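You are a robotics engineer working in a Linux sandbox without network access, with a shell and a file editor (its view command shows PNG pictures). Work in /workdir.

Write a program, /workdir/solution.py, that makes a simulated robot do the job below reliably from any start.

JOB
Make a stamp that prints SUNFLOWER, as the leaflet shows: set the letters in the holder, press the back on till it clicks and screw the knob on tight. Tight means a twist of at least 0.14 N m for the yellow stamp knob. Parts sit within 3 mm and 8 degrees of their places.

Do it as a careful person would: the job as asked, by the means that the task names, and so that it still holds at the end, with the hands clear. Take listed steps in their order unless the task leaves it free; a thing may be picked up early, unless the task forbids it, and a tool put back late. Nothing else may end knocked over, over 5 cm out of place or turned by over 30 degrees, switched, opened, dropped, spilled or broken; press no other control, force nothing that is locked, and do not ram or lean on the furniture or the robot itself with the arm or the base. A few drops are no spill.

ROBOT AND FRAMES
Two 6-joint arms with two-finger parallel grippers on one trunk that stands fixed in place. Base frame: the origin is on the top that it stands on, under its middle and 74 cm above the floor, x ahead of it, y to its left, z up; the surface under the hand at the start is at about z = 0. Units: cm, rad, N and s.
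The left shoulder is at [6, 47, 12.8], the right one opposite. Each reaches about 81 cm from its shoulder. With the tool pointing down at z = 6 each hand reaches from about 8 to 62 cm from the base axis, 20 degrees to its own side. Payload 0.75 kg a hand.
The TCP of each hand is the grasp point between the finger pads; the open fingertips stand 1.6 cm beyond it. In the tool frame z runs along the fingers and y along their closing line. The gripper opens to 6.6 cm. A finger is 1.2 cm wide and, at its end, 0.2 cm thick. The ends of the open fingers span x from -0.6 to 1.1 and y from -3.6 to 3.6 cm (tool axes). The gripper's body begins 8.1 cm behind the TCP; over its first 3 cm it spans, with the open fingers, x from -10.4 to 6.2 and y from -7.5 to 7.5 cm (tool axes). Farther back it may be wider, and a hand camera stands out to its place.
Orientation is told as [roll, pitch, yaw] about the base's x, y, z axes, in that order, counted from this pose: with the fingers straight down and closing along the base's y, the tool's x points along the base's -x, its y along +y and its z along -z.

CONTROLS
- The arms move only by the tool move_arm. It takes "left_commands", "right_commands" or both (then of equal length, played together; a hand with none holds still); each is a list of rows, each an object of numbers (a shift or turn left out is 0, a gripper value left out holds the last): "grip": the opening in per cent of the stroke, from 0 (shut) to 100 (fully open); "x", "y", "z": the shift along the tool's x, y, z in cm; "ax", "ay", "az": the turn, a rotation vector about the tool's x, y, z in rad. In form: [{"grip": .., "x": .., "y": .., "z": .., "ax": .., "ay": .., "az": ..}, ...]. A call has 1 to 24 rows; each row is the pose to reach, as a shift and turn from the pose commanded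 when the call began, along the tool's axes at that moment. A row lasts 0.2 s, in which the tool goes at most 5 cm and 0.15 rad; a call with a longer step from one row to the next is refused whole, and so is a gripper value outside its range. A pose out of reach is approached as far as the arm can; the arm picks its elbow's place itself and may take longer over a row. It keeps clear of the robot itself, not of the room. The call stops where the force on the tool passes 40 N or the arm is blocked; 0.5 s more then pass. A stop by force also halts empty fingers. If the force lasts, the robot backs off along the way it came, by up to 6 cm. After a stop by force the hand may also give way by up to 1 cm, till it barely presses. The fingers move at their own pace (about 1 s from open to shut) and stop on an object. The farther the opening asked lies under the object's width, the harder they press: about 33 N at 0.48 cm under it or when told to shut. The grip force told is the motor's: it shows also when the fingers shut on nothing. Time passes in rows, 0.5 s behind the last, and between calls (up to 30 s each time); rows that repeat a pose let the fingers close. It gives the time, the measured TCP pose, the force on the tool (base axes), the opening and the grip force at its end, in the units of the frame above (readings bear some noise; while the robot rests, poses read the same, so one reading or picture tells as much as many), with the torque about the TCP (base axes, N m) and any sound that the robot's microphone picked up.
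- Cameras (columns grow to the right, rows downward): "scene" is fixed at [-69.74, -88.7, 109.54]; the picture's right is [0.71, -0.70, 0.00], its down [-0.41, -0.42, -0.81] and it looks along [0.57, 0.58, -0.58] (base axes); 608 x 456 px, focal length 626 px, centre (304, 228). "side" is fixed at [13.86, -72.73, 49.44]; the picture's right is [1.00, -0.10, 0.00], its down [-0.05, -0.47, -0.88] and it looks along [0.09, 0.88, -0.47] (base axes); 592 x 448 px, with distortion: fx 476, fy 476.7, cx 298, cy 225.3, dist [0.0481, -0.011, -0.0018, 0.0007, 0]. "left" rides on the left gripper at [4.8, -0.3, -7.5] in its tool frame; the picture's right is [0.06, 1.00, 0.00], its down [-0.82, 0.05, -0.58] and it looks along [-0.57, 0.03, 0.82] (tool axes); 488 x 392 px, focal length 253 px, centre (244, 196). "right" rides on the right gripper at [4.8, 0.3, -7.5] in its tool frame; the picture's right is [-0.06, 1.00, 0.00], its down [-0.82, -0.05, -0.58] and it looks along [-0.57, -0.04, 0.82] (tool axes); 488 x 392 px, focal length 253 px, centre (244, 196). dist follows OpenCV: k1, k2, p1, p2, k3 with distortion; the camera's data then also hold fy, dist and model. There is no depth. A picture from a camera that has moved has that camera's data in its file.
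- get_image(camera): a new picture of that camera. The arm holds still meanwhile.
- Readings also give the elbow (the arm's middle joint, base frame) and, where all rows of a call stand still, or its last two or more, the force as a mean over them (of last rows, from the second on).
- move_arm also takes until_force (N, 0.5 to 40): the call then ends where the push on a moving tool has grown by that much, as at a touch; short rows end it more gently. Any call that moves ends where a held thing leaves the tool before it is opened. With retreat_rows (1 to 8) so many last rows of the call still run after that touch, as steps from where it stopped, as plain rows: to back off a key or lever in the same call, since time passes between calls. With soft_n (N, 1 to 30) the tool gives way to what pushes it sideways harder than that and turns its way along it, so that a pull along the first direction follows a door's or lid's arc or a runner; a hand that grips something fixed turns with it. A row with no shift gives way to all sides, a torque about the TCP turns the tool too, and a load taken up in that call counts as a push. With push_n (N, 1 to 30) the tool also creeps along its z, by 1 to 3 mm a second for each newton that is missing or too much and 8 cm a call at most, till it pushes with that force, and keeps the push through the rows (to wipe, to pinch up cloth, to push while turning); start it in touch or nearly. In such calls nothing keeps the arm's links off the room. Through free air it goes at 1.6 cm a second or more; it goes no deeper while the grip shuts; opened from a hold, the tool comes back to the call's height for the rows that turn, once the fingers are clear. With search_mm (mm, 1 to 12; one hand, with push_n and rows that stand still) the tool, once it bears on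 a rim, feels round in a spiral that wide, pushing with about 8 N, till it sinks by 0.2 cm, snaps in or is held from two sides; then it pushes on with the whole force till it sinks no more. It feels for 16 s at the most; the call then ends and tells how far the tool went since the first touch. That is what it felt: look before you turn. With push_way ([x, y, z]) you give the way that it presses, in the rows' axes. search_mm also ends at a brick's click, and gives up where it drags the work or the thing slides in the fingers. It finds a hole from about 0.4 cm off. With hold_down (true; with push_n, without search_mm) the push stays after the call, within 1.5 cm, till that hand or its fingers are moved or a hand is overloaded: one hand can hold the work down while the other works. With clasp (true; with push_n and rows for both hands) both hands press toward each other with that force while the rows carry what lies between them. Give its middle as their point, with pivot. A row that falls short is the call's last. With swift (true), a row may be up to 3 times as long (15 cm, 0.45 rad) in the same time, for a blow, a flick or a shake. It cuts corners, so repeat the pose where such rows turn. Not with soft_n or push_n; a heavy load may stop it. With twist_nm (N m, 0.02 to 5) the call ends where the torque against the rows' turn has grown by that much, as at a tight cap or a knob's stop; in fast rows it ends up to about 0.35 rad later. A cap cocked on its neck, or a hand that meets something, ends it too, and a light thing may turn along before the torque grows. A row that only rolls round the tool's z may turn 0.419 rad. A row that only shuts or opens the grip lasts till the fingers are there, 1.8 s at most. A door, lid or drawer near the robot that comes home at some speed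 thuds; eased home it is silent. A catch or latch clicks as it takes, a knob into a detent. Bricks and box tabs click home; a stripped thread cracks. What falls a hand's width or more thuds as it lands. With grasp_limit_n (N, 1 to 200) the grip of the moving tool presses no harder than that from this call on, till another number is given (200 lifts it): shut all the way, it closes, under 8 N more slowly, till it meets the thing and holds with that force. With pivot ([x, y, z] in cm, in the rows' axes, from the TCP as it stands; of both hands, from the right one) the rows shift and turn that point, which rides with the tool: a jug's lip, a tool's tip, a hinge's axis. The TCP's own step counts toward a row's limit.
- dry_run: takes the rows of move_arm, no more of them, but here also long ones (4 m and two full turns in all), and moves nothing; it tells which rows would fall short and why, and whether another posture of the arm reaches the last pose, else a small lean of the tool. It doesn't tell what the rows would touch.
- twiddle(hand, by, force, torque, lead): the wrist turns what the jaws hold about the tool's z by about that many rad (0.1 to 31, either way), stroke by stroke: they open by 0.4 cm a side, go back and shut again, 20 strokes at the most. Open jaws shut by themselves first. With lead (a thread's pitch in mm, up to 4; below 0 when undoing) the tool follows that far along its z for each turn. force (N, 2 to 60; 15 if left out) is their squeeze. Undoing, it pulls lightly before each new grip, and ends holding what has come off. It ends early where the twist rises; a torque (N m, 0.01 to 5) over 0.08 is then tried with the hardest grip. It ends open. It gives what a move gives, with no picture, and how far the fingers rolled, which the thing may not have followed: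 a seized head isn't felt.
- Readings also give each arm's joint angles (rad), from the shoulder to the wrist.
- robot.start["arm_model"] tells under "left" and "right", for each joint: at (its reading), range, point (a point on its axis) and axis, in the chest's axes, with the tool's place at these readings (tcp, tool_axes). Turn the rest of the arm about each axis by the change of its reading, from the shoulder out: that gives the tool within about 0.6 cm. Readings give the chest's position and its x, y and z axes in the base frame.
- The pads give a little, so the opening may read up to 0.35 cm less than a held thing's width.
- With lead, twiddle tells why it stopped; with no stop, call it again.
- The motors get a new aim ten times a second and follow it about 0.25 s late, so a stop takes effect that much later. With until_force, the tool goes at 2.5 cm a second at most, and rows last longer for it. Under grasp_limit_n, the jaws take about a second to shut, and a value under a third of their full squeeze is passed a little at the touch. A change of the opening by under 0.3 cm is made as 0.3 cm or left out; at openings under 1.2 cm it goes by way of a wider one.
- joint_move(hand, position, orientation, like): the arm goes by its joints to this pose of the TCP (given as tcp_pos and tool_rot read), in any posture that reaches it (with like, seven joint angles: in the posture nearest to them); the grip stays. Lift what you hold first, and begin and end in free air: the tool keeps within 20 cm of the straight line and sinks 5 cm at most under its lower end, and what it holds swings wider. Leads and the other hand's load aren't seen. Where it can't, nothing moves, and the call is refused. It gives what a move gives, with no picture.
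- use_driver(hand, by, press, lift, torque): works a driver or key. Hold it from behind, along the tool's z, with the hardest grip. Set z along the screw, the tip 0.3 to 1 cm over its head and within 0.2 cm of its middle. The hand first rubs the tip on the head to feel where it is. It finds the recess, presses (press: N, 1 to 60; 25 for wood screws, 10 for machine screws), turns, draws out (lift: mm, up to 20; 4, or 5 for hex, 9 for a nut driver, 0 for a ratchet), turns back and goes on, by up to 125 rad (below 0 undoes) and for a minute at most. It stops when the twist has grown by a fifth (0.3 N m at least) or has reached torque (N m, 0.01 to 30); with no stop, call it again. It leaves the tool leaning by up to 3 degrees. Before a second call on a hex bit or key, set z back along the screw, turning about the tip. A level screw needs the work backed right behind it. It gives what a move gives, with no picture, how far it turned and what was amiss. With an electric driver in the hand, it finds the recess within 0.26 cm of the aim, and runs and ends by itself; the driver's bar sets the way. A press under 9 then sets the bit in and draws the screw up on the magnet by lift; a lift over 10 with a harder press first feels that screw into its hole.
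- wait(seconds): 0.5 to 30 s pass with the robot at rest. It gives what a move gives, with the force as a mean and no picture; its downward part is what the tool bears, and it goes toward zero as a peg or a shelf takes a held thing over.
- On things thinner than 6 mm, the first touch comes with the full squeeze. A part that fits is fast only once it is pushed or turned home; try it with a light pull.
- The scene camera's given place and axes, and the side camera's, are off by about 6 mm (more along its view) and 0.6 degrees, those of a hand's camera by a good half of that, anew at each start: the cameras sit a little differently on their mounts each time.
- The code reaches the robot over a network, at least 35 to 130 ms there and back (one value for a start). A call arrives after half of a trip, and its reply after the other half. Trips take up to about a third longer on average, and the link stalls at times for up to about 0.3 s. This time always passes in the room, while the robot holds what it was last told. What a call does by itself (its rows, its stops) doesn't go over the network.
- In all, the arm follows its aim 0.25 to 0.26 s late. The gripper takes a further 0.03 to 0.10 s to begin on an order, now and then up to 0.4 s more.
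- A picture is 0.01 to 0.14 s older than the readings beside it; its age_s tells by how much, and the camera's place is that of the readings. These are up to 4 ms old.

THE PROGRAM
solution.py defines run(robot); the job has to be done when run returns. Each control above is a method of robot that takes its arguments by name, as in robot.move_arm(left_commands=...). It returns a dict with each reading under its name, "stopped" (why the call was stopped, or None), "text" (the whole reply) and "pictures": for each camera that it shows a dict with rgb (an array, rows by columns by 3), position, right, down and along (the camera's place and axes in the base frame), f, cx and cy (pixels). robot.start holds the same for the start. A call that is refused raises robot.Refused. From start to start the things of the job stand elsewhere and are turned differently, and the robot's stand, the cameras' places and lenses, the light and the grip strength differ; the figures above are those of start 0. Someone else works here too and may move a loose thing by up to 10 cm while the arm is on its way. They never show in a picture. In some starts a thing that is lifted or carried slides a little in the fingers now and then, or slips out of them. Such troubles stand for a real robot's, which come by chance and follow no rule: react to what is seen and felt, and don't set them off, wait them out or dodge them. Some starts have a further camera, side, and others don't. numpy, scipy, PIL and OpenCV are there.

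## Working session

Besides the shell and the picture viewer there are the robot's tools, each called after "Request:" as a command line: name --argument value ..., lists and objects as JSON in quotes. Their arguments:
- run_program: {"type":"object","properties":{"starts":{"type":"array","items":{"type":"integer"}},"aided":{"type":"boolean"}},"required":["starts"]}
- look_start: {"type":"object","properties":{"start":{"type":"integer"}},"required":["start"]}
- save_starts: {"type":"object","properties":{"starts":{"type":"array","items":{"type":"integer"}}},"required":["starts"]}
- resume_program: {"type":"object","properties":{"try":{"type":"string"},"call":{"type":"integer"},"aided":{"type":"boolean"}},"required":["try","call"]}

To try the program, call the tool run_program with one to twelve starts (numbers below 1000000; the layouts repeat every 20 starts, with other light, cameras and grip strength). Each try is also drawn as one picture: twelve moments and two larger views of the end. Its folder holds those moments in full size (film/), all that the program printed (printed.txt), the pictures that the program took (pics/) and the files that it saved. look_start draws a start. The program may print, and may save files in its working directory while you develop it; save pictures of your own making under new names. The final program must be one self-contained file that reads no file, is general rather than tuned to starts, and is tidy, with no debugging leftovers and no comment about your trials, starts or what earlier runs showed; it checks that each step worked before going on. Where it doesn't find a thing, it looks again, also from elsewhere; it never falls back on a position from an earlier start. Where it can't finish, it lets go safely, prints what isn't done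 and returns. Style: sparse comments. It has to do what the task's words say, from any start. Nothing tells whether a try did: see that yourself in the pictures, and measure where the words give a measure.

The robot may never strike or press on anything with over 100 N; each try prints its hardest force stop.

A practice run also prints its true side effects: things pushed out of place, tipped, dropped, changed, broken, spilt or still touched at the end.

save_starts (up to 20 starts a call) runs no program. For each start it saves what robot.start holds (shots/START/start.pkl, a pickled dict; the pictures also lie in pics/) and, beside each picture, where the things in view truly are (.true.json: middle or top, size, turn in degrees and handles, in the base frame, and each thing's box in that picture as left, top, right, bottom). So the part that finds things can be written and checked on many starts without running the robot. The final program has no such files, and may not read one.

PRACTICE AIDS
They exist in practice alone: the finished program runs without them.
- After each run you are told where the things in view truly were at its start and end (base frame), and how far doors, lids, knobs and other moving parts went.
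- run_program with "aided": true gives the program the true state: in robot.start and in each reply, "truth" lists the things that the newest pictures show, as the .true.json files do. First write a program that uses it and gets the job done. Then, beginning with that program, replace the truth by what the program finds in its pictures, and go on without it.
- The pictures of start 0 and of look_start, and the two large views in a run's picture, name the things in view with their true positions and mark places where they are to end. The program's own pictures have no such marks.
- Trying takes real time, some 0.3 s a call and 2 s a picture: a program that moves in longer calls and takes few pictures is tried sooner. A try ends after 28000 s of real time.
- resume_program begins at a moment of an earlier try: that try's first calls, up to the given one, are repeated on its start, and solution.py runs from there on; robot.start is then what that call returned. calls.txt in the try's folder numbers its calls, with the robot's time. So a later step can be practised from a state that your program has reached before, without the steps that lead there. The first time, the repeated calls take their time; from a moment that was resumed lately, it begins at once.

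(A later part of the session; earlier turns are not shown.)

```bash
cd /workdir; cat src/a_geom.py src/b_shapes.py src/c_models.py
```

```text
"""Assembles the SUNFLOWER word stamp. Units: cm, rad, N, s."""
import contextlib
import functools
import itertools
from collections import Counter, namedtuple

import cv2
import numpy as np
from numpy.linalg import norm
from scipy.spatial import ConvexHull
from scipy.spatial.transform import Rotation

DEG = np.pi / 180
EX, EY, EZ = np.eye(3)


# ---------------------------------------------------------------- geometry

def turn(v):
    return cv2.Rodrigues(np.asarray(v, float))[0]


def rotvec(R):
    return Rotation.from_matrix(R).as_rotvec()


def pose(p=(0, 0, 0), R=None):
    T = np.eye(4)
    T[:3, 3] = p
    if R is not None:
        T[:3, :3] = R
    return T


def spin(v):
    return pose(R=turn(v))


def inv(T):
    return pose(-T[:3, :3].T @ T[:3, 3], T[:3, :3].T)


def apply(T, X):
    return np.asarray(X, float) @ T[:3, :3].T + T[:3, 3]


def nudge(T, d):
    """T shifted and turned by the six numbers d, along its own axes."""
    return T @ pose(d[:3], turn(d[3:]))


def turns(vectors):
    T = np.tile(np.eye(4), (len(vectors), 1, 1))
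    T[:, :3, :3] = Rotation.from_rotvec(vectors).as_matrix()
    return T


def nudges(d):
    T = turns(d[:, 3:])
    T[:, :3, 3] = d[:, :3]
    return T


def adjoint(T):
    """Takes nudges along the axes of T to the frame in which T is given."""
    R = T[:3, :3]
    return np.block([[R, np.cross(T[:3, 3], R.T).T], [0 * R, R]])


def gap(A, B):
    """The six numbers that nudge A into B."""
    D = inv(A) @ B
    return np.r_[D[:3, 3], rotvec(D[:3, :3])]


def raised(T, dz):
    return pose((0, 0, dz)) @ T


def unit(v):
    return v / np.maximum(norm(v, axis=-1, keepdims=True), 1e-12)


def wrap(a):
    return (a + np.pi) % (2 * np.pi) - np.pi


def heading(T):
    return np.arctan2(T[1, 0], T[0, 0])


def flat(x, y, z, yaw):
    return pose((x, y, z), turn(yaw * EZ))


DOWN = np.diag([-1.0, 1.0, -1.0])


def tool_at(p, yaw, tilt=0):
    return pose(p, turn(yaw * EZ) @ DOWN @ turn(tilt * EY))


# -------------------------------------------------------------- kinematics

UPPER_ARM = np.array([5.955, 0.0, 30.0])
FOREARM, HAND = 30.0, 19.98
JOINT_AXES = (EZ, EY, EY, EZ, EY, EZ)
JOINT_LINKS = (0 * EZ, UPPER_ARM, FOREARM * EZ, 0 * EZ, 0 * EZ, HAND * EZ)
JOINT_RANGES = {side: np.array([waist, (-1.81, 1.22), (0.4, 3.1), (-3.05, 3.05), (0.15, 2.0), (-3.05, 3.05)]).T
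                for side, waist in (('left', (-1.34, 1.05)), ('right', (-1.05, 1.34)))}


def chain(q):
    """Joint points, joint axes and tool pose, from the shoulder."""
    p, R, points, axes = np.zeros(3), np.eye(3), [], []
    for angle, axis, link in zip(q, JOINT_AXES, JOINT_LINKS):
        points.append(p)
        axes.append(R @ axis)
        R = R @ turn(angle * axis)
        p = p + R @ link
    return np.array(points), np.array(axes), pose(p, R)


def forward(q):
    return chain(q)[2]


def inverse(T):
    """Joint angles for many tool poses given from the shoulder; the elbow is straight where they are too far."""
    w = T[:, :3, 3] - HAND * T[:, :3, 2]
    upper, bend = norm(UPPER_ARM), np.arctan2(UPPER_ARM[0], UPPER_ARM[2])
    elbow = np.arccos(np.clip(((w * w).sum(1) - upper ** 2 - FOREARM ** 2) / (2 * upper * FOREARM), -1, 1))
    waist = np.arctan2(w[:, 1], w[:, 0])
    lift = (np.arctan2(norm(w[:, :2], axis=1), w[:, 2])
            - np.arctan2(FOREARM * np.sin(elbow), upper + FOREARM * np.cos(elbow)))
    W = turns(np.outer(-lift - elbow, EY)) @ turns(np.outer(-waist, EZ)) @ T
    return np.c_[waist, lift - bend, elbow + bend, np.arctan2(W[:, 1, 2], W[:, 0, 2]),
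                 np.arccos(np.clip(W[:, 2, 2], -1, 1)), np.arctan2(W[:, 2, 1], -W[:, 2, 0])]


# ------------------------------------------------------------------ shapes

MAT, WOOD, DARK, WHITE, YELLOW, RED, BROWN, ANY = range(8)


def corners(x, y, z):
    return np.array(list(itertools.product(x, y, z)), float)


def block(cx, cy, sx, sy, z0, z1):
    return corners((cx - sx / 2, cx + sx / 2), (cy - sy / 2, cy + sy / 2), (z0, z1))


def lathe(cx, cy, profile, sides=16):
    a = np.arange(sides) * 2 * np.pi / sides
    return np.array([(cx + r * np.cos(t), cy + r * np.sin(t), z) for r, z in profile for t in a])


def spread(a, b, step):
    n = max(1, int(norm(b - a) / step))
    return a + (b - a) * ((np.arange(n) + 0.5) / n)[:, None]


class Shape:
    """Convex solids (vertices, stuff), with points strewn along their edges and printed lines."""

    def __init__(self, solids, lines=(), step=0.08):
        self.solids = solids
        self.stuff = np.array([stuff for _, stuff in solids])
        self.vertices = np.vstack([v for v, _ in solids])
        self.middle = (self.vertices.min(0) + self.vertices.max(0)) / 2
        self.radius = norm(self.vertices - self.middle, axis=1).max()
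        self.levers = norm(np.cross((self.vertices - self.middle)[:, None], np.eye(3)), axis=2).max(0)
        self.centres = np.array([(v.min(0) + v.max(0)) / 2 for v, _ in solids])
        self.radii = np.array([norm(v - c, axis=1).max() for (v, _), c in zip(solids, self.centres)])
        faces, edges = [], [(np.array(a, float), np.array(b, float), EZ, EZ, -1) for a, b in lines]
        for i, (v, _) in enumerate(solids):
            hull = ConvexHull(v)
            eq = hull.equations
            faces.append(eq[np.unique(eq.round(5) + 0.0, axis=0, return_index=True)[1]])
            for f, others in enumerate(hull.neighbors):
                for g in others:
                    if f < g and eq[f, :3] @ eq[g, :3] < 0.9999:
                        a, b = np.intersect1d(hull.simplices[f], hull.simplices[g])
                        edges.append((v[a], v[b], eq[f, :3], eq[g, :3], i))
        most = max(map(len, faces))
        self.planes = np.array([np.r_[f, np.repeat(f[:1], most - len(f), 0)] for f in faces])
        rows = []
        for a, b, n1, n2, owner in edges:
            p = spread(a, b, step if norm(b - a) < 100 else 200)
            to_end = np.minimum(norm(p - a, axis=1), norm(p - b, axis=1))
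            if owner >= 0 and len(faces[owner]) > 12:
                to_end[:] = 9
            rows.append(np.c_[p, to_end, np.tile(np.r_[(b - a) / len(p), n1, n2, owner], (len(p), 1))])
        rows = np.vstack(rows)
        self.points, self.to_end, self.steps = rows[:, :3], rows[:, 3], rows[:, 4:7]
        self.n1, self.n2, self.owner = rows[:, 7:10], rows[:, 10:13], rows[:, 13].astype(int)
        self.frame = np.r_[self.vertices, self.centres, self.points[::int(0.3 / step) + 1]]

    def cast(self, origin, rays):
        """First hits of rays: which rays, their depth, the solid and the face's normal."""
        c = self.centres - origin
        along = unit(rays) @ c.T
        ray, solid = np.nonzero((c * c).sum(1) - np.maximum(along, 0) ** 2 < self.radii ** 2)
        height = (self.planes[..., :3] @ origin + self.planes[..., 3])[solid]
        slope = np.einsum('npk,nk->np', self.planes[solid, :, :3], rays[ray])
        t = -height / np.where(slope == 0, 1e-12, slope)
        enter = np.where(slope < 0, t, -np.inf)
        face, depth = enter.argmax(1), enter.max(1)
        hit = np.nonzero((depth > 0) & (depth < np.where(slope >= 0, t, np.inf).min(1)))[0]
        hit = hit[np.argsort(depth[hit])]
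        hit = hit[np.unique(ray[hit], return_index=True)[1]]
        return ray[hit], depth[hit], solid[hit], self.planes[solid[hit], face[hit], :3]

    def distance(self, points):
        """A lower bound of each point's distance from the shape, negative inside it."""
        out = norm(points[:, None] - self.centres, axis=2) - self.radii
        i, s = np.nonzero(out < 3)
        inside = np.einsum('npk,nk->np', self.planes[s, :, :3], points[i]) + self.planes[s, :, 3]
        out[i, s] = np.maximum(out[i, s], inside.max(1))
        return out.min(1)


class Thing:
    """A shape at the pose T. A resting one is known to stand or lie flat on its support."""

    def __init__(self, shape, T, resting=True):
        self.shape, self.T, self.resting = shape, T, resting
        self.doubt = np.zeros((6, 6))
        self.ink = np.zeros((len(GLYPHS), 4))
        self.nearest, self.inspections, self.fitted = np.inf, 0, False

    def middle(self):
        return apply(self.T, self.shape.middle)

    def heights(self):
        return apply(self.T, self.shape.vertices)[:, 2]

    def distance(self, other):
        """A lower bound of the distance from another thing, negative where they overlap."""
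        apart = norm(self.middle() - other.middle()) - self.shape.radius - other.shape.radius
        if apart > 3:
            return apart
        D = inv(other.T) @ self.T
        return min(other.shape.distance(apply(D, self.shape.frame)).min(),
                   self.shape.distance(apply(inv(D), other.shape.vertices)).min())

    def drift(self, shift):
        """Covariance of a nudge of about that size which leaves the thing on its support."""
        R = np.kron(np.eye(2), self.T[:3, :3])
        held = 0.03 if self.resting else 0.5
        root = R.T @ np.diag([1, 1, held, held, held, 1]) @ R * shift * np.r_[1, 1, 1, 0.5 / self.shape.levers]
        return root @ root.T

    def expect(self, T, slide=0):
        """Takes the thing to rest at T, give or take a slide along its z."""
        self.T, self.resting, self.doubt = T, True, np.diag(np.r_[slide * EZ, 0 * EZ] ** 2)

    def lead(self, letter):
        """By how much the peg's print suits this letter better than any other."""
        i = list(GLYPHS).index(letter)
        return self.ink[i].max() - np.delete(self.ink, i, 0).max()

    def reads(self, letter):
        """Whether the peg surely bears the letter, with its frame the right way round."""
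        ink = self.ink[list(GLYPHS).index(letter)]
        others = ink[1::2] if letter in HALF_TURN_ALIKE else ink[1:]
        return self.lead(letter) > SURE and ink[0] - others.max() > SURE


# ------------------------------------------------------------------ models
# All places are in the board's frame: origin on the table under its middle, axes like the robot's.

WORD, HALF_TURN_ALIKE = 'SUNFLOWER', 'SNO'
SURE = 4.0
MAT_TOP = 0.89
BOARD_SIZE = (32.0, 72.0)
HOLDER_HOME = pose((-7.5, 0, 0))
SLOT_Y = [1.75 * (4 - i) for i in range(len(WORD))]
SLOT_WIDTH, RIM_Z, POST_Z, PIN_Z, PIN_Y = 1.56, 3.51, 5.52, 6.53, 9.2
PEG_WIDTH, PEG_LENGTH, NECK_LENGTH = 1.49, 4.3, 0.91
BACK_WIDTH, BACK_THICKNESS, STUD_TOP, KNOB_HEIGHT, KNOB_WIDTH = 2.56, 1.2, 2.1, 3.5, 3.18
STUD_FOOT = POST_Z + BACK_THICKNESS
ON_ITS_STUD = 141 * DEG
RACKS = list(itertools.product((-10, -3), (-21.5, 21.5)))
RACK_HOLES, RACK_Z, REST_Z, SEATED_Z = (-4.5, 0, 4.5), 2.0, 1.68, 1.2


def arc(x, y, rx, ry, start, end):
    return [(x + rx * np.cos(a), y + ry * np.sin(a)) for a in np.linspace(start, end, 16) * DEG]


GLYPHS = {
    'S': [arc(0, 0.52, 0.8, 0.52, 15, 265) + arc(0, -0.52, 0.87, 0.53, 85, -170)],
    'U': [[(-0.82, 1.05)] + arc(0, -0.3, 0.82, 0.75, 180, 360) + [(0.82, 1.05)]],
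    'N': [[(-0.82, -1.05), (-0.82, 1.05), (-0.7, 1.05), (0.7, -1.05), (0.82, -1.05), (0.82, 1.05)]],
    'F': [[(-0.6, -1.05), (-0.6, 1), (0.85, 1)], [(-0.6, -0.1), (0.8, -0.1)]],
    'L': [[(-0.6, 1.05), (-0.6, -1), (0.85, -1)]],
    'O': [arc(0, 0, 1, 1.05, 0, 180) + arc(0, 0, 1, 1.05, 180, 360)],
    'W': [[(-1.38, 1.05), (-0.75, -1.05), (0, 1), (0.75, -1.05), (1.38, 1.05)]],
    'E': [[(0.8, 1), (-0.72, 1), (-0.72, -1), (0.85, -1)], [(-0.72, 0), (0.7, 0)]],
    'R': [[(-0.85, -1.05), (-0.85, 1)] + arc(0.2, 0.44, 0.62, 0.56, 90, -90) + [(-0.85, -0.12)],
          [(0.2, -0.15), (0.88, -1.05)]],
    'A': [[(-0.92, -1.05), (-0.08, 1.03), (0.08, 1.03), (0.92, -1.05)], [(-0.6, -0.42), (0.6, -0.42)]],
    'D': [[(-0.82, -1), (-0.82, 1)] + arc(0, 0, 0.92, 1, 90, -90) + [(-0.82, -1)]],
    'Y': [[(-0.82, 1.05), (0, -0.15), (0.82, 1.05)], [(0, -0.15), (0, -1.05)]],
}


def comb(x, y, width, length, holes, hole, z, stuff):
    """A bar along y with square holes through it."""
    solids = [(corners((x + s * hole / 2, x + s * width / 2), (y - length / 2, y + length / 2), z), stuff)
              for s in (-1, 1)]
    ys = [-length / 2] + [h + s * hole / 2 for h in sorted(holes) for s in (-1, 1)] + [length / 2]
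    return solids + [(corners((x - hole / 2, x + hole / 2), (y + a, y + b), z), stuff)
                     for a, b in zip(ys[::2], ys[1::2])]


def make_board():
    solids = [(block(0, 0, 400, 400, -1, 0), WOOD), (block(0, 0, *BOARD_SIZE, 0, MAT_TOP - 0.1), WOOD),
              (block(0, 0, *BOARD_SIZE, MAT_TOP - 0.1, MAT_TOP), MAT)]
    for x, y in RACKS:
        solids += comb(x, y, 2.8, 12.6, RACK_HOLES, 1.26, (MAT_TOP, RACK_Z), BROWN)
    solids += [(block(3, y, 0.8, 2, MAT_TOP, REST_Z), WOOD) for y in (-2.5, 10.5)]
    for s in (-1, 1):
        solids.append((corners((-9.6, -5.4), (s * 10.06, s * 11), (MAT_TOP, 2.68)), WOOD))
        solids += [(corners(x, (s * 8.2, s * 10.06), (MAT_TOP, 2.68)), WOOD) for x in ((-9.6, -8.86), (-6.14, -5.4))]
    grid = ([((x, -34, 0.9), (x, 34, 0.9)) for x in range(-14, 15, 2)]
            + [((-14, y, 0.9), (14, y, 0.9)) for y in range(-34, 35, 2)])
    return Shape(solids, grid, step=0.12)


def make_holder():
    solids = comb(0, 0, 2.6, 16.86, SLOT_Y, SLOT_WIDTH, (1.72, RIM_Z), DARK)
    for s in (-1, 1):
        solids.append((corners((-1.3, 1.3), (s * 8.43, s * 10), (1.72, POST_Z)), DARK))
        solids.append((lathe(0, s * PIN_Y, [(0.33, POST_Z), (0.33, PIN_Z - 0.2), (0.15, PIN_Z)], 12), ANY))
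    return Shape(solids)


def make_finger(s):
    """A finger in the tool's frame when the grip is shut; s is its side."""
    blade = np.array([(0.79, 0, 1.6), (0.79, 0.2, 1.6), (-0.18, 0, 1.58), (-0.18, 0.2, 1.58),
                      (1.92, 0.6, -4.0), (1.92, 2.64, -4.0), (-2.62, 0.68, -5.1), (-2.62, 2.9, -5.1)])
    root = corners((-3, 2.3), (0.6, 3.3), (-4.25, -8.1))
    return Shape([(blade * [1, s, 1], DARK), (root * [1, s, 1], ANY)])


def finger_outline(s):
    lines = (((0.85, 0.32, 1.32), (1.81, 2.4, -3.44)), ((-0.3, 0.03, 1.25), (-2.38, 0.61, -4.43)),
             ((0.6, 0, 1.596), (0.0, 0, 1.584)))
    return [np.array(line) * [1, s, 1] for line in lines]


BOARD, HOLDER = make_board(), make_holder()
FITTINGS = Shape(BOARD.solids[3:], step=1)
PEG = Shape([(block(0, 0, PEG_WIDTH, PEG_WIDTH, NECK_LENGTH, PEG_LENGTH - 0.01), WOOD),
             (block(0, 0, PEG_WIDTH, PEG_WIDTH, PEG_LENGTH - 0.01, PEG_LENGTH), WHITE),
             (block(0, 0, 1.1, 1.1, 0.21, NECK_LENGTH), WOOD), (block(0, 0, 1.08, 1.08, 0, 0.21), RED)])
BACK = Shape([(block(0, 0, BACK_WIDTH, 19.98, 0, BACK_THICKNESS), BROWN),
              (lathe(0, 0, [(0.25, BACK_THICKNESS), (0.25, STUD_TOP - 0.2), (0.19, STUD_TOP)], 12), YELLOW)])
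KNOB = Shape([(lathe(0, 0, [(1.59, 1.76), (1.59, 3.0), (1.25, 3.4), (0.5, KNOB_HEIGHT)], 24), YELLOW),
              (lathe(0, 0, [(0.9, 0), (0.9, 1.76)], 24), ANY)])
STAMP = Shape(HOLDER.solids + [(v + POST_Z * EZ, stuff) for v, stuff in BACK.solids]
              + [(block(0, 0, PEG_WIDTH, 2 * SLOT_Y[0] + PEG_WIDTH, RIM_Z, POST_Z), WOOD)])
FINGERS = {s: make_finger(s) for s in (-1, 1)}
PALM = Shape([(corners(*box), DARK) for box in (
    ((-2.6, 2.6), (-7.5, 7.5), (-11.5, -8.1)), ((2.6, 6.2), (-1.5, 1.5), (-10, -6.8)),
    ((-11, -2.6), (-2.6, 2.6), (-14, -8.3)), ((-3.5, 3.5), (-3.5, 3.5), (-24, -11.5)))], step=1.5)
LEAFLET = Shape([(np.vstack([corners((17.1, 37), (-21.5, 21.5), [0]), corners([32.4], (-21.5, 21.5), [27])]), ANY)], step=9)
TRUNK = Shape([(lathe(0, 0, [(5.6, 0), (5.6, 5.5), (4, 11)]), ANY),
               (np.vstack([lathe(-1.3, 0, [(2.2, 10)]), lathe(-17, 0, [(2.2, 60)])]), ANY)], step=9)
SHOULDER = Shape([(lathe(0, 0, [(10, -12.8), (10, 5)]), ANY)], step=9)


def fingers_at(tool, width):
    return [Thing(shape, tool @ pose((0, s * width / 2, 0))) for s, shape in FINGERS.items()]


def ground(p):
    return MAT_TOP * (abs(p[..., :2]) < np.array(BOARD_SIZE) / 2).all(-1)


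SEATS = {PEG: np.r_[[(x, y + dy, RACK_Z - NECK_LENGTH) for x, y in RACKS for dy in RACK_HOLES],
                    apply(HOLDER_HOME, [(0, y, SEATED_Z) for y in SLOT_Y])],
         KNOB: apply(HOLDER_HOME, [(0, 0, STUD_FOOT + 0.35)])}


def footing(p, seats):
    """The height at which a part stands at these places."""
    height = ground(p)
    for seat in seats:
        height = np.where(norm(p[..., :2] - seat[:2], axis=-1) < 0.5, seat[2], height)
    return height
```

```bash
cd /workdir; cat src/d_vision.py src/e_arm.py
```

```text
# ------------------------------------------------------------------ vision

GAMMA = 2.4
MAT_HUE = np.array([-0.54, 0, 0.03], np.float32)


def ramp(v, low, high):
    return np.clip((v - low) / (high - low), 0, 1)


def sample(image, uv):
    points = uv.reshape(-1, 2).astype(np.float32)
    padded = np.zeros((len(points) // 1024 + 1, 1024, 2), np.float32)
    padded.reshape(-1, 2)[:len(points)] = points
    out = cv2.remap(image, padded, None, cv2.INTER_LINEAR, borderMode=cv2.BORDER_REPLICATE)
    return out.reshape((-1,) + image.shape[2:])[:len(points)].reshape(uv.shape[:-1] + image.shape[2:])


class View:
    """A picture, its camera's pose T and, per pixel, how well the colour suits each stuff."""

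    def __init__(self, picture):
        axes = np.c_[picture['right'], picture['down'], picture['along']]
        self.told = pose(picture['position'], Rotation.from_matrix(axes).as_matrix())
        self.T = self.told
        self.f, self.centre = picture['f'], np.array([picture['cx'], picture['cy']]) - 0.5
        self.size = np.array(picture['rgb'].shape[1::-1])
        self.light = cv2.GaussianBlur(picture['rgb'].astype(np.float32) ** GAMMA, (0, 0), 0.6)
        self.rgb = self.light ** (1 / GAMMA)
        self.fingers = []
        colour = np.log(self.rgb + 8)
        teal = colour[::3, ::3][colour[::3, ::3, 1] - colour[::3, ::3, 0] > 0.35]
        if len(teal) > 500:
            colour -= np.clip(np.median(teal - teal[:, 1:2], 0) - MAT_HUE, -0.07, 0.07) * 0.7
        self.colour = colour
        red, green, blue = colour.transpose(2, 0, 1)
        mat = ramp(green - red, 0.2, 0.42)
        warm = np.maximum(ramp(red - blue, 0.1, 0.3), 0.8 * ramp(red, 5.42, 5.54)) * ramp(red - green, -0.12, -0.02)
        grey = (1 - ramp(red - blue, 0.2, 0.4)) * (1 - mat)
        dark = np.maximum(grey * (1 - ramp(green, 4.8, 5.2)), 1 - ramp(green, 3.5, 4.0))
        white = grey * (0.4 + 0.6 * ramp(green, 4.3, 5.0))
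        yellow = ramp(2 * green - blue - red, 0.25, 0.6) * (1 - mat)
        rubber = np.maximum(ramp(red - green, 0.3, 0.55), 0.7 * (1 - mat) * (1 - ramp(green, 3.8, 4.4)))
        brown = ramp(red - green, 0.02, 0.09) * (0.3 + 0.7 * ramp(red - green - 0.4 * (red - blue), -0.02, 0.02))
        self.halves = np.dstack([mat, warm, dark, white]), np.dstack([yellow, rubber, brown, np.full_like(mat, 0.7)])
        self.suits = np.dstack(self.halves)

    def suit(self, uv):
        return np.concatenate([sample(half, uv) for half in self.halves], -1)

    def project(self, X):
        c = apply(inv(self.T), X)
        return c[..., :2] / np.maximum(c[..., 2:], 0.1) * self.f + self.centre, c[..., 2]

    def rays(self, uv):
        d = (np.asarray(uv, float) - self.centre) / self.f
        return np.concatenate([d, np.ones(d.shape[:-1] + (1,))], -1) @ self.T[:3, :3].T

    def at_height(self, uv, z):
        d = self.rays(uv)
        return self.T[:3, 3] + d * (z - self.T[2, 3]) / np.minimum(d[..., 2:], -1e-3)

    def inside(self, uv, margin=3):
        return ((uv > margin) & (uv < self.size - 1 - margin)).all(-1)

    def hand(self):
        return [Thing(f.shape, self.T @ f.T) for f in self.fingers]

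    def cast(self, uv, things):
        """What the pixels show: depth, index of the thing (-1 for none), stuff and normal."""
        rays = self.rays(uv)
        depth, which = np.full(len(uv), 1e3), np.full(len(uv), -1)
        stuff, normal = np.full(len(uv), ANY), np.zeros((len(uv), 3))
        for i, thing in enumerate(things):
            R = thing.T[:3, :3]
            ray, d, solid, n = thing.shape.cast(apply(inv(thing.T), self.T[:3, 3]), rays @ R)
            near = d < depth[ray]
            ray = ray[near]
            depth[ray], which[ray] = d[near], i
            stuff[ray], normal[ray] = thing.shape.stuff[solid[near]], n[near] @ R.T
        return depth, which, stuff, normal


Edges = namedtuple('Edges', 'points across sides lit line')
Marks = namedtuple('Marks', 'points across uv weight')


def pick(rows, keep):
    return type(rows)(*(column[keep] for column in rows))


def visible_edges(view, thing, scene, spacing=5.0):
    """Points of the thing at which the picture should show an edge, and what lies on either side."""
    s = thing.shape
    X = apply(thing.T, s.points)
    uv, depth = view.project(X)
    eye = apply(inv(thing.T), view.T[:3, 3]) - s.points
    front1, front2 = (eye * s.n1).sum(1) > 0, (eye * s.n2).sum(1) > 0
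    sharp = (s.n1 * s.n2).sum(1) < 0.7
    keep = np.nonzero((depth > 1) & view.inside(uv, 4)
                      & ((front1 != front2) | front1 & (sharp | (s.owner < 0))))[0]
    run = view.project(X[keep] + s.steps[keep] @ thing.T[:3, :3].T)[0] - uv[keep]
    length = norm(run, axis=1)
    line = s.owner[keep] < 0
    count = np.cumsum(length / np.where(line, 2.5 * spacing, spacing)).astype(int)
    chosen = (np.diff(count, prepend=0) > 0) & (s.to_end[keep] * length / norm(s.steps[keep], axis=1) > 2)
    keep, line, across = keep[chosen], line[chosen], unit(run[chosen])[:, ::-1] * [1, -1]
    uv, depth = uv[keep], depth[keep]
    things = [thing] + [t for t in scene if t is not thing] + view.hand()
    probes = uv[:, None] + np.array([-2.5, -0.3, 0.3, 2.5])[:, None] * across[:, None]
    d, which, stuff, normal = (a.reshape((len(uv), 4) + a.shape[1:])
                               for a in view.cast(probes.reshape(-1, 2), things))
    slack = 0.05 + 0.012 * depth
    free = (d[:, 1:3].min(1) > depth - slack) & (d.min(1) > depth - 8 * slack)
    own = ((which[:, 1:3] == 0) & (abs(d[:, 1:3] - depth[:, None]) < slack[:, None])).any(1)
    bent = (normal[:, 1] * normal[:, 2]).sum(1) < 0.8
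    change = stuff[:, 1] != stuff[:, 2]
    clean = (stuff[:, 0] == stuff[:, 1]) & (stuff[:, 2] == stuff[:, 3])
    clean |= (stuff[:, :3] == (WOOD, WOOD, RED)).all(1) | (stuff[:, 1:] == (RED, WOOD, WOOD)).all(1)
    clean &= change | ((normal[:, ::2] * normal[:, 1::2]).sum(2).min(1) > 0.8)
    apart = abs(d[:, 1] - d[:, 2]) > 0.5
    ok = free & own & clean & np.where(line, (stuff == MAT).all(1), change | bent | apart)
    lit = np.where(change, 0, normal[:, 2, 2] - normal[:, 1, 2])
    return pick(Edges(s.points[keep], across, stuff[:, 1:3], lit, line), ok)


def find_marks(view, thing, edges, reach):
    """Searches the picture across each expected edge, up to reach pixels to either side."""
    uv = view.project(apply(thing.T, edges.points))[0]
    offsets = np.arange(-2 * np.ceil(reach) - 5, 2 * np.ceil(reach) + 6) / 2
    grid = uv[:, None] + offsets[:, None] * edges.across[:, None]
    side = edges.across[:, ::-1] * [1, -1] * np.where(edges.line, 2.4, 0.8)[:, None]
    linear = np.mean([sample(view.light, grid + k * side[:, None]) for k in range(-2, 3)], 0)
    profile = linear ** (1 / GAMMA)
    suits = view.suit(grid)
    suits[..., MAT + 1:] = np.maximum(suits[..., MAT + 1:], 0.25 * (1 - suits[..., MAT, None]))
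    rows = np.arange(len(uv))
    rise = profile[:, 6:-2] - profile[:, 2:-6]
    light = profile.mean(2)
    ridge = 3 * (light[:, 4:-4] - np.maximum(light[:, 8:], light[:, :-8]) / 2
                 - (light[:, 8:] + light[:, :-8]) / 4)
    strength = np.where(edges.line[:, None], ridge, norm(rise, axis=2))
    fit = (0.1 + suits[rows, :-8, edges.sides[:, 0]]) * (0.1 + suits[rows, 8:, edges.sides[:, 1]]) / 1.21
    fit *= np.where(edges.lit[:, None] * rise.sum(2) < -0.3 * norm(rise, axis=2), 0.35, 1)
    left, mid, right = strength[:, :-2], strength[:, 1:-1], strength[:, 2:]
    scale = np.where(edges.line, 8, 25)[:, None]
    quality = np.where((mid >= left) & (mid > right) & (mid > 4), fit[:, 1:-1] * mid / (abs(mid) + scale), 0)
    quality *= view.inside(grid[:, 5:-5], 2)
    best = (quality * np.exp(-0.5 * (offsets[5:-5] / reach) ** 2)).argmax(1)
    # Blur is symmetric in linear light only, so the exact place is taken there.
    step = np.einsum('nok,nk->no', linear[:, 4:] - linear[:, :-4], rise[rows, best + 1])
    peak = np.where(edges.line[:, None], np.pad(ridge, ((0, 0), (2, 2)), 'edge'), step)
    top = best + 2 + np.argmax([peak[rows, best + k] for k in (2, 3, 4)], 0)
    a, b, c = (peak[rows, top + k] for k in (-1, 0, 1))
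    shift = offsets[2:-2][top] + 0.25 * np.clip((a - c) / np.minimum(a - 2 * b + c, -1e-6), -1, 1)
    return Marks(edges.points, edges.across, uv + shift[:, None] * edges.across, quality[rows, best])


def misfit(view, thing, marks):
    """Pixel residuals of the marks and their derivatives by nudges of the camera and of the thing."""
    D = inv(view.T) @ thing.T
    c = apply(D, marks.points)
    xy = c[:, :2] / c[:, 2:]
    residual = ((xy * view.f + view.centre - marks.uv) * marks.across).sum(1)
    g = np.c_[marks.across, -(marks.across * xy).sum(1)] * view.f / c[:, 2:]
    h = g @ D[:3, :3]
    return residual, -np.c_[g, np.cross(c, g)], np.c_[h, np.cross(marks.points, h)]


def trust(residual, marks, width):
    return marks.weight * np.maximum(1 - (residual / width) ** 2, 0) ** 2


def sigmas(shift, angle):
    return np.diag(1 / np.r_[np.broadcast_to(shift, 3), np.broadcast_to(angle, 3) * DEG] ** 2)


PIXEL_SIGMA = 0.8


def align(movers, sightings, reaches):
    """Fits the poses of views and things to the edges in the pictures.

    movers: (view or thing, prior pose, prior information). sightings: (view, thing, scene).
    Returns the information on the movers and, per sighting, the share of edges found and their number.
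    """
    slot = {id(m[0]): slice(6 * i, 6 * i + 6) for i, m in enumerate(movers)}
    for reach in reaches:
        found = []
        for view, thing, scene in sightings:
            edges = visible_edges(view, thing, scene, 5.0 if thing.shape.radii.max() > 5 else 3.0)
            if reach > 6:
                edges = pick(edges, edges.sides[:, 0] != edges.sides[:, 1])
            found.append(find_marks(view, thing, edges, reach))
        for width in np.geomspace(1.5 * reach, max(1.2, 0.4 * reach), 5):
            H, b, shares = np.zeros((6 * len(movers),) * 2), np.zeros(6 * len(movers)), []
            for mover, prior, info in movers:
                s = slot[id(mover)]
                H[s, s] += info
                b[s] += info @ gap(mover.T, prior)
            for (view, thing, _), marks in zip(sightings, found):
                residual, *derivatives = misfit(view, thing, marks)
                J = np.zeros((len(residual), len(b)))
                for owner, derivative in zip((view, thing), derivatives):
                    if id(owner) in slot:
                        J[:, slot[id(owner)]] = derivative
                w = trust(residual, marks, width) / max(PIXEL_SIGMA, 0.25 * width) ** 2
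                H += J.T * w @ J
                b -= J.T @ (w * residual)
                good = (marks.weight > 0.1) & (abs(residual) < 1)
                shares.append((good.sum() / max(len(good), 1), good.sum()))
            step = np.linalg.solve(H, b)
            for mover, _, _ in movers:
                mover.T = nudge(mover.T, step[slot[id(mover)]])
    return H, np.array(shares)


def search_pose(view, board, covariance, rng):
    """Coarse camera pose: the one, drawn around view.T, at which the mat's outline and colour fit best."""
    x, y = np.meshgrid(np.arange(-40, 40, 0.5), np.arange(-60, 60, 0.5))
    eye = view.T[:3, 3]
    ray, _, solid, _ = board.shape.cast(eye, np.c_[x.ravel(), y.ravel(), np.full(x.size, MAT_TOP)] - eye)
    chart = np.zeros(x.size, np.float32)
    chart[ray] = board.shape.stuff[solid] == MAT
    uv = rng.uniform(0, view.size - 1, (3000, 2))
    uv = uv[view.cast(uv, view.hand())[1] < 0]
    seen = sample(view.suits[..., MAT].copy(), uv)
    weight = 1 - 0.6 * sample(view.suits[..., DARK].copy(), uv)
    local = view.rays(uv) @ view.T[:3, :3]
    mean, spread_, prior = np.zeros(6), covariance, np.linalg.inv(covariance)
    for blur in (3, 3, 2, 2, 1.5, 1.5, 1, 1, 1, 1):
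        smooth = cv2.GaussianBlur(chart.reshape(x.shape), (0, 0), blur)
        draws = rng.multivariate_normal(mean, spread_, 500)
        poses = np.array([nudge(view.T, d) for d in draws])
        rays = local @ poses[:, :3, :3].transpose(0, 2, 1)
        t = (MAT_TOP - poses[:, None, 2, 3:]) / np.minimum(rays[..., 2:], -1e-2)
        expected = sample(smooth, (poses[:, None, :2, 3] + rays[..., :2] * t + [40, 60]).clip(0, 300) * 2)
        cost = (expected - seen) ** 2 @ weight + 0.5 * np.einsum('ni,ij,nj->n', draws, prior, draws)
        best = draws[np.argsort(cost)[:40]]
        spread_ = 0.7 * np.cov(best.T) + 0.3 * spread_
        mean = best.mean(0)
    return nudge(view.T, mean)


# -------------------------------------------------------------------- arms

STROKE = 6.6
JOINT_STEP = np.array([0.07, 0.06, 0.09, 0.12, 0.12, 0.13])
JOINT_STIFFNESS = np.array([360, 360, 400, 140, 140, 140])


class Setback(Exception):
    """A step went wrong; another attempt may put it right."""


def fit_mount(view, width):
    """The camera's pose in the tool's frame, from the outlines of the fingers."""
    points, runs = [], []
    for s in FINGERS:
        for a, b in finger_outline(s):
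            p = spread(a, b, 0.2) + (0, s * width / 2, 0)
            points.append(p)
            runs.append(p + 0.01 * (b - a))
    points, runs = np.vstack(points), np.vstack(runs)
    prior, info, hand = view.T, sigmas(0.35, 0.35), Thing(None, np.eye(4))
    uv = view.project(points)[0]
    across = unit(view.project(runs)[0] - uv)[:, ::-1] * [1, -1]
    across[view.cast(uv + 1.5 * across, fingers_at(np.eye(4), width))[1] >= 0] *= -1
    shifts = corners(np.arange(-12, 13) / 10, np.arange(-12, 13) / 10, np.arange(-6, 7) / 4)
    uv = view.project(points - shifts[:, None] @ prior[:3, :3].T)[0]
    dark = cv2.GaussianBlur(view.suits[..., DARK] - 0.3 * view.rgb.mean(2) / 100, (0, 0), 1.5)
    score = (sample(dark, uv - 3 * across) - sample(dark, uv + 3 * across)).clip(-0.5, 0.5).sum(1)
    view.T = prior @ pose(shifts[np.argmax(score - 2 * (shifts ** 2).sum(1))])
    n = len(points)
    edges = Edges(points, across, np.tile((DARK, ANY), (n, 1)), np.ones(n), np.zeros(n, bool))
    for reach in (5, 3, 2, 2):
        marks = find_marks(view, hand, pick(edges, view.inside(view.project(points)[0], 6)), reach)
        for band in np.geomspace(1.5 * reach, 0.5 * reach, 5):
            residual, J, _ = misfit(view, hand, marks)
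            w = trust(residual, marks, band)
            view.T = nudge(view.T, np.linalg.solve(J.T * w @ J + info, info @ gap(view.T, prior) - J.T @ (w * residual)))
    return view.T


class Arm:
    """One arm. Poses are true ones in the board's frame; the readings' errors are learnt from pictures."""

    def __init__(self, robot, side, base):
        self.robot, self.side = robot, side
        self.sign = 1 if side == 'left' else -1
        self.shoulder = pose((6, 47 * self.sign, 12.8))
        self.stand = base @ self.shoulder
        self.errors = np.zeros(9)
        self.doubt = np.diag(np.r_[[0.025] * 3, [0.05] * 3, 1.5, 1.5, 0.3] ** 2)
        self.rest = np.zeros(6)
        self.drag = np.zeros((6, 2))
        self.drag_doubt = np.array([np.diag(v) ** 2.0 for v in ((1, 1), (8, 5), (4, 2), (1, 1), (2, 1), (1, 1))])
        self.read(robot.start)
        self.aim = self.shoulder @ forward(self.q)
        self.synced, self.clicked = False, False
        self.load, self.grip, self.grip_seen = None, None, False
        view = View(robot.start['pictures'][side])
        view.T = inv(self.aim) @ view.told
        self.mount = fit_mount(view, self.width)
        view.fingers = fingers_at(inv(self.mount), STROKE)
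        self.lens, self.window = view, cv2.blur(cv2.erode(contours(view)[..., 3], np.ones((21, 21))), (9, 9))

    def read(self, reply):
        """Takes the joint readings, sharpened by the finer reading of the TCP."""
        s = -self.sign
        q = np.array(reply[self.side + '_joint angles'])[[0, 1, 3, 4, 5, 6]] * [s, 1, 1, s, 1, s]
        points, axes, T = chain(q)
        J = np.cross(axes, T[:3, 3] - points).T
        miss = reply[self.side + '_tcp_pos'] - self.shoulder[:3, 3] - T[:3, 3]
        self.q = q + J.T @ np.linalg.solve(J @ J.T + 25 ** 2 * np.eye(3), miss)
        self.width, self.reply = reply[self.side + '_width'], reply

    def modelled(self, q, errors):
        return pose(errors[6:]) @ self.stand @ forward(q + errors[:6])

    def tool(self, q=None):
        return nudge(self.modelled(self.q if q is None else q, self.errors), self.rest)

    def solve(self, poses):
        """The readings at which the tool is at the poses, and how far these are inside the joints' ranges."""
        q = inverse(inv(self.stand) @ pose(-self.errors[6:]) @ poses @ inv(nudge(np.eye(4), self.rest)))
        q -= self.errors[:6]
        return q, self.slack(q)

    def slack(self, q):
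        low, high = JOINT_RANGES[self.side]
        return (np.minimum(q - low, high - q) * [3, 1, 1, 1, 1, 1]).min(1)

    def joints(self, T):
        q, slack = self.solve(T[None])
        if slack[0] < -0.04:
            raise Setback('a pose is out of reach')
        return q[0]

    def learn(self, camera, predicted, J, covariance, for_good):
        if for_good:
            gain = self.doubt @ J.T @ np.linalg.inv(covariance)
            self.errors = self.errors + gain @ gap(predicted, camera)
            self.doubt = self.doubt - gain @ J @ self.doubt
        self.rest = gap(self.modelled(self.q, self.errors), camera @ inv(self.mount))

    def expected_camera(self):
        """The camera's pose, its derivative by the errors and its covariance."""
        T = self.modelled(self.q, self.errors) @ self.mount
        J = np.array([gap(T, self.modelled(self.q, self.errors + 1e-5 * e) @ self.mount) for e in np.eye(9)]).T / 1e-5
        return T, J, J @ self.doubt @ J.T + np.linalg.inv(sigmas(0.12, 0.3))

    def lead(self, q, way):
        """The order that brings the joints to q against sag and friction, moving in the given directions."""
        far = norm(forward(q)[:2, 3]) - 45
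        sag = np.array([0, 20 + 0.65 * far, 6.7, 0, -0.5, 0])
        friction = np.array([3.2, 20 + 0.33 * far, 7.5, 2.5, 3.3, 4])
        return q + (way * (friction + self.drag[:, 1]) - sag - self.drag[:, 0]) / 1000

    def learn_drag(self, before, q):
        for j in np.nonzero(abs(q - before) > 0.02)[0]:
            h, doubt = np.array([1, -np.sign(q[j] - before[j])]), self.drag_doubt[j]
            gain = doubt @ h / (h @ doubt @ h + 4)
            self.drag[j] += gain * np.clip(1000 * (self.q[j] - q[j]), -12, 12)
            doubt += 0.03 * np.eye(2) - np.outer(gain, h @ doubt)

    def play(self, poses, grip=None, **options):
        """One call through poses given as the robot reads them. Returns why it stopped, if it did."""
        rows = [dict(zip(('x', 'y', 'z', 'ax', 'ay', 'az'), gap(self.aim, T).tolist())) for T in poses]
        if grip is not None:
            rows[0]['grip'] = float(np.clip(100 * grip / STROKE, 0, 100))
        try:
            self.read(self.robot.move_arm(**{self.side + '_commands': rows}, **options))
        except self.robot.Refused as refusal:
            raise Setback(f'a move was refused: {refusal}') from None
        text, measured = self.reply['text'], self.shoulder @ forward(self.q)
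        self.clicked |= 'snap' in text or 'click' in text
        lag = gap(measured, poses[-1])
        short = 'out of reach' in text or norm(lag[:3]) > 5 or norm(lag[3:]) > 0.4
        halted = short or 'commanded pose is now' in text
        self.aim = measured if halted else poses[-1]
        self.synced &= not (halted or self.reply['stopped'])
        return self.reply['stopped'] or short and 'the arm fell short of a pose'

    def order(self, orders, grip=None):
        poses, last = [], self.aim
        for q in orders:
            T = self.shoulder @ forward(q)
            d = gap(last, T)
            n = int(max(norm(d[:3]) / 4.8, norm(d[3:]) / 0.145)) + 1
            poses += [nudge(last, d * (i + 1) / n) for i in range(n)]
            last = T
        for i in range(0, len(poses), 24):
            if why := self.play(poses[i:i + 24], grip):
                raise Setback(why)

    def follow(self, path, grip=None, hold=0, extra=0):
        """Moves through joint readings, leading each joint by its friction."""
        orders, last = [], self.q
        for q in path:
            way = np.clip((q - last) / 0.0015, -1, 1)
            if not orders and len(path) > 1:
                orders.append(self.lead(last, way))
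            orders.append(self.lead(q, way) + extra)
            last = np.where(abs(way) == 1, q, last)
        self.order(orders + orders[-1:] * hold, grip)

    def sync(self):
        """Rises a little by an absolute order, after which the commanded pose is known exactly."""
        aim = raised(self.shoulder @ forward(self.lead(self.q, 0)), 0.5)
        angles = Rotation.from_matrix(aim[:3, :3] @ DOWN).as_euler('xyz')
        with contextlib.suppress(self.robot.Refused):
            self.read(self.robot.joint_move(hand=self.side, position=aim[:3, 3].tolist(), orientation=angles.tolist()))
            self.aim, self.synced = aim, True

    def swing(self, path, grip=None):
        before = self.q if len(path) < 5 else path[-5]
        self.follow(path, grip)
        self.learn_drag(before, path[-1])

    def line(self, *goals, step=1.5, hold=0):
        start, path = self.tool(), []
        for T in goals:
            d = gap(start, T)
            n = int(max(norm(d[:3]) / step, norm(d[3:]) / 0.1)) + 1
            path += [self.joints(nudge(start, d * t)) for t in eased(n)]
            start = T
        self.follow(path, hold=hold)

    def settle(self, T, across=0.06, upward=0.15, tries=4):
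        q, extra = self.joints(T), np.zeros(6)
        for _ in range(tries):
            miss = T[:3, 3] - self.tool()[:3, 3]
            if norm(miss[:2]) < across and abs(miss[2]) < upward:
                break
            wanted = q - self.q
            self.follow([q], extra=extra * (extra * wanted > 0))
            extra = np.clip(0.6 * (q - self.q), -0.005, 0.005) * (wanted * (q - self.q) > 0) * [0, 1, 1, 0, 0, 0]
            self.drag[0, 0] += np.clip(500 * (self.q[0] - q[0]), -2, 2)

    def shut(self, force=200):
        self.play([self.aim], 0, grasp_limit_n=force)

    def open(self, width):
        for _ in range(3):
            self.play([self.aim], width)
            if self.width > width - 0.3:
                return
        raise Setback('the fingers do not open')

    def wrench(self):
        return np.r_[self.reply[self.side + '_ft_force'], self.reply[self.side + '_ft_torque']]

    def bear(self, force):
        """Changes the order so that the tool presses straight down with about that force."""
        points, axes, T = chain(self.q)
        J = np.c_[np.cross(axes, T[:3, 3] - points) / 100, axes]
        excess = J @ (self.wrench() - np.r_[force * EZ, 0 * EZ])
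        ordered = inverse((inv(self.shoulder) @ self.aim)[None])[0]
        self.order([ordered + np.clip(excess / JOINT_STIFFNESS, -0.02, 0.02)] * 3)

    def roll(self, angle, sink=0, step=0.4, **options):
        n = int(abs(angle) / step) + 1
        return self.play([nudge(self.aim, np.r_[0, 0, sink, 0, 0, angle] * (i + 1) / n) for i in range(n)], **options)


def eased(n):
    """Fractions of a way in about n steps, the first and last ones shorter."""
    steps = np.r_[0.5, np.ones(n - 1), 0.5, 0.25] if n > 1 else np.array([2.0, 1.0])
    return np.cumsum(steps) / steps.sum()
```

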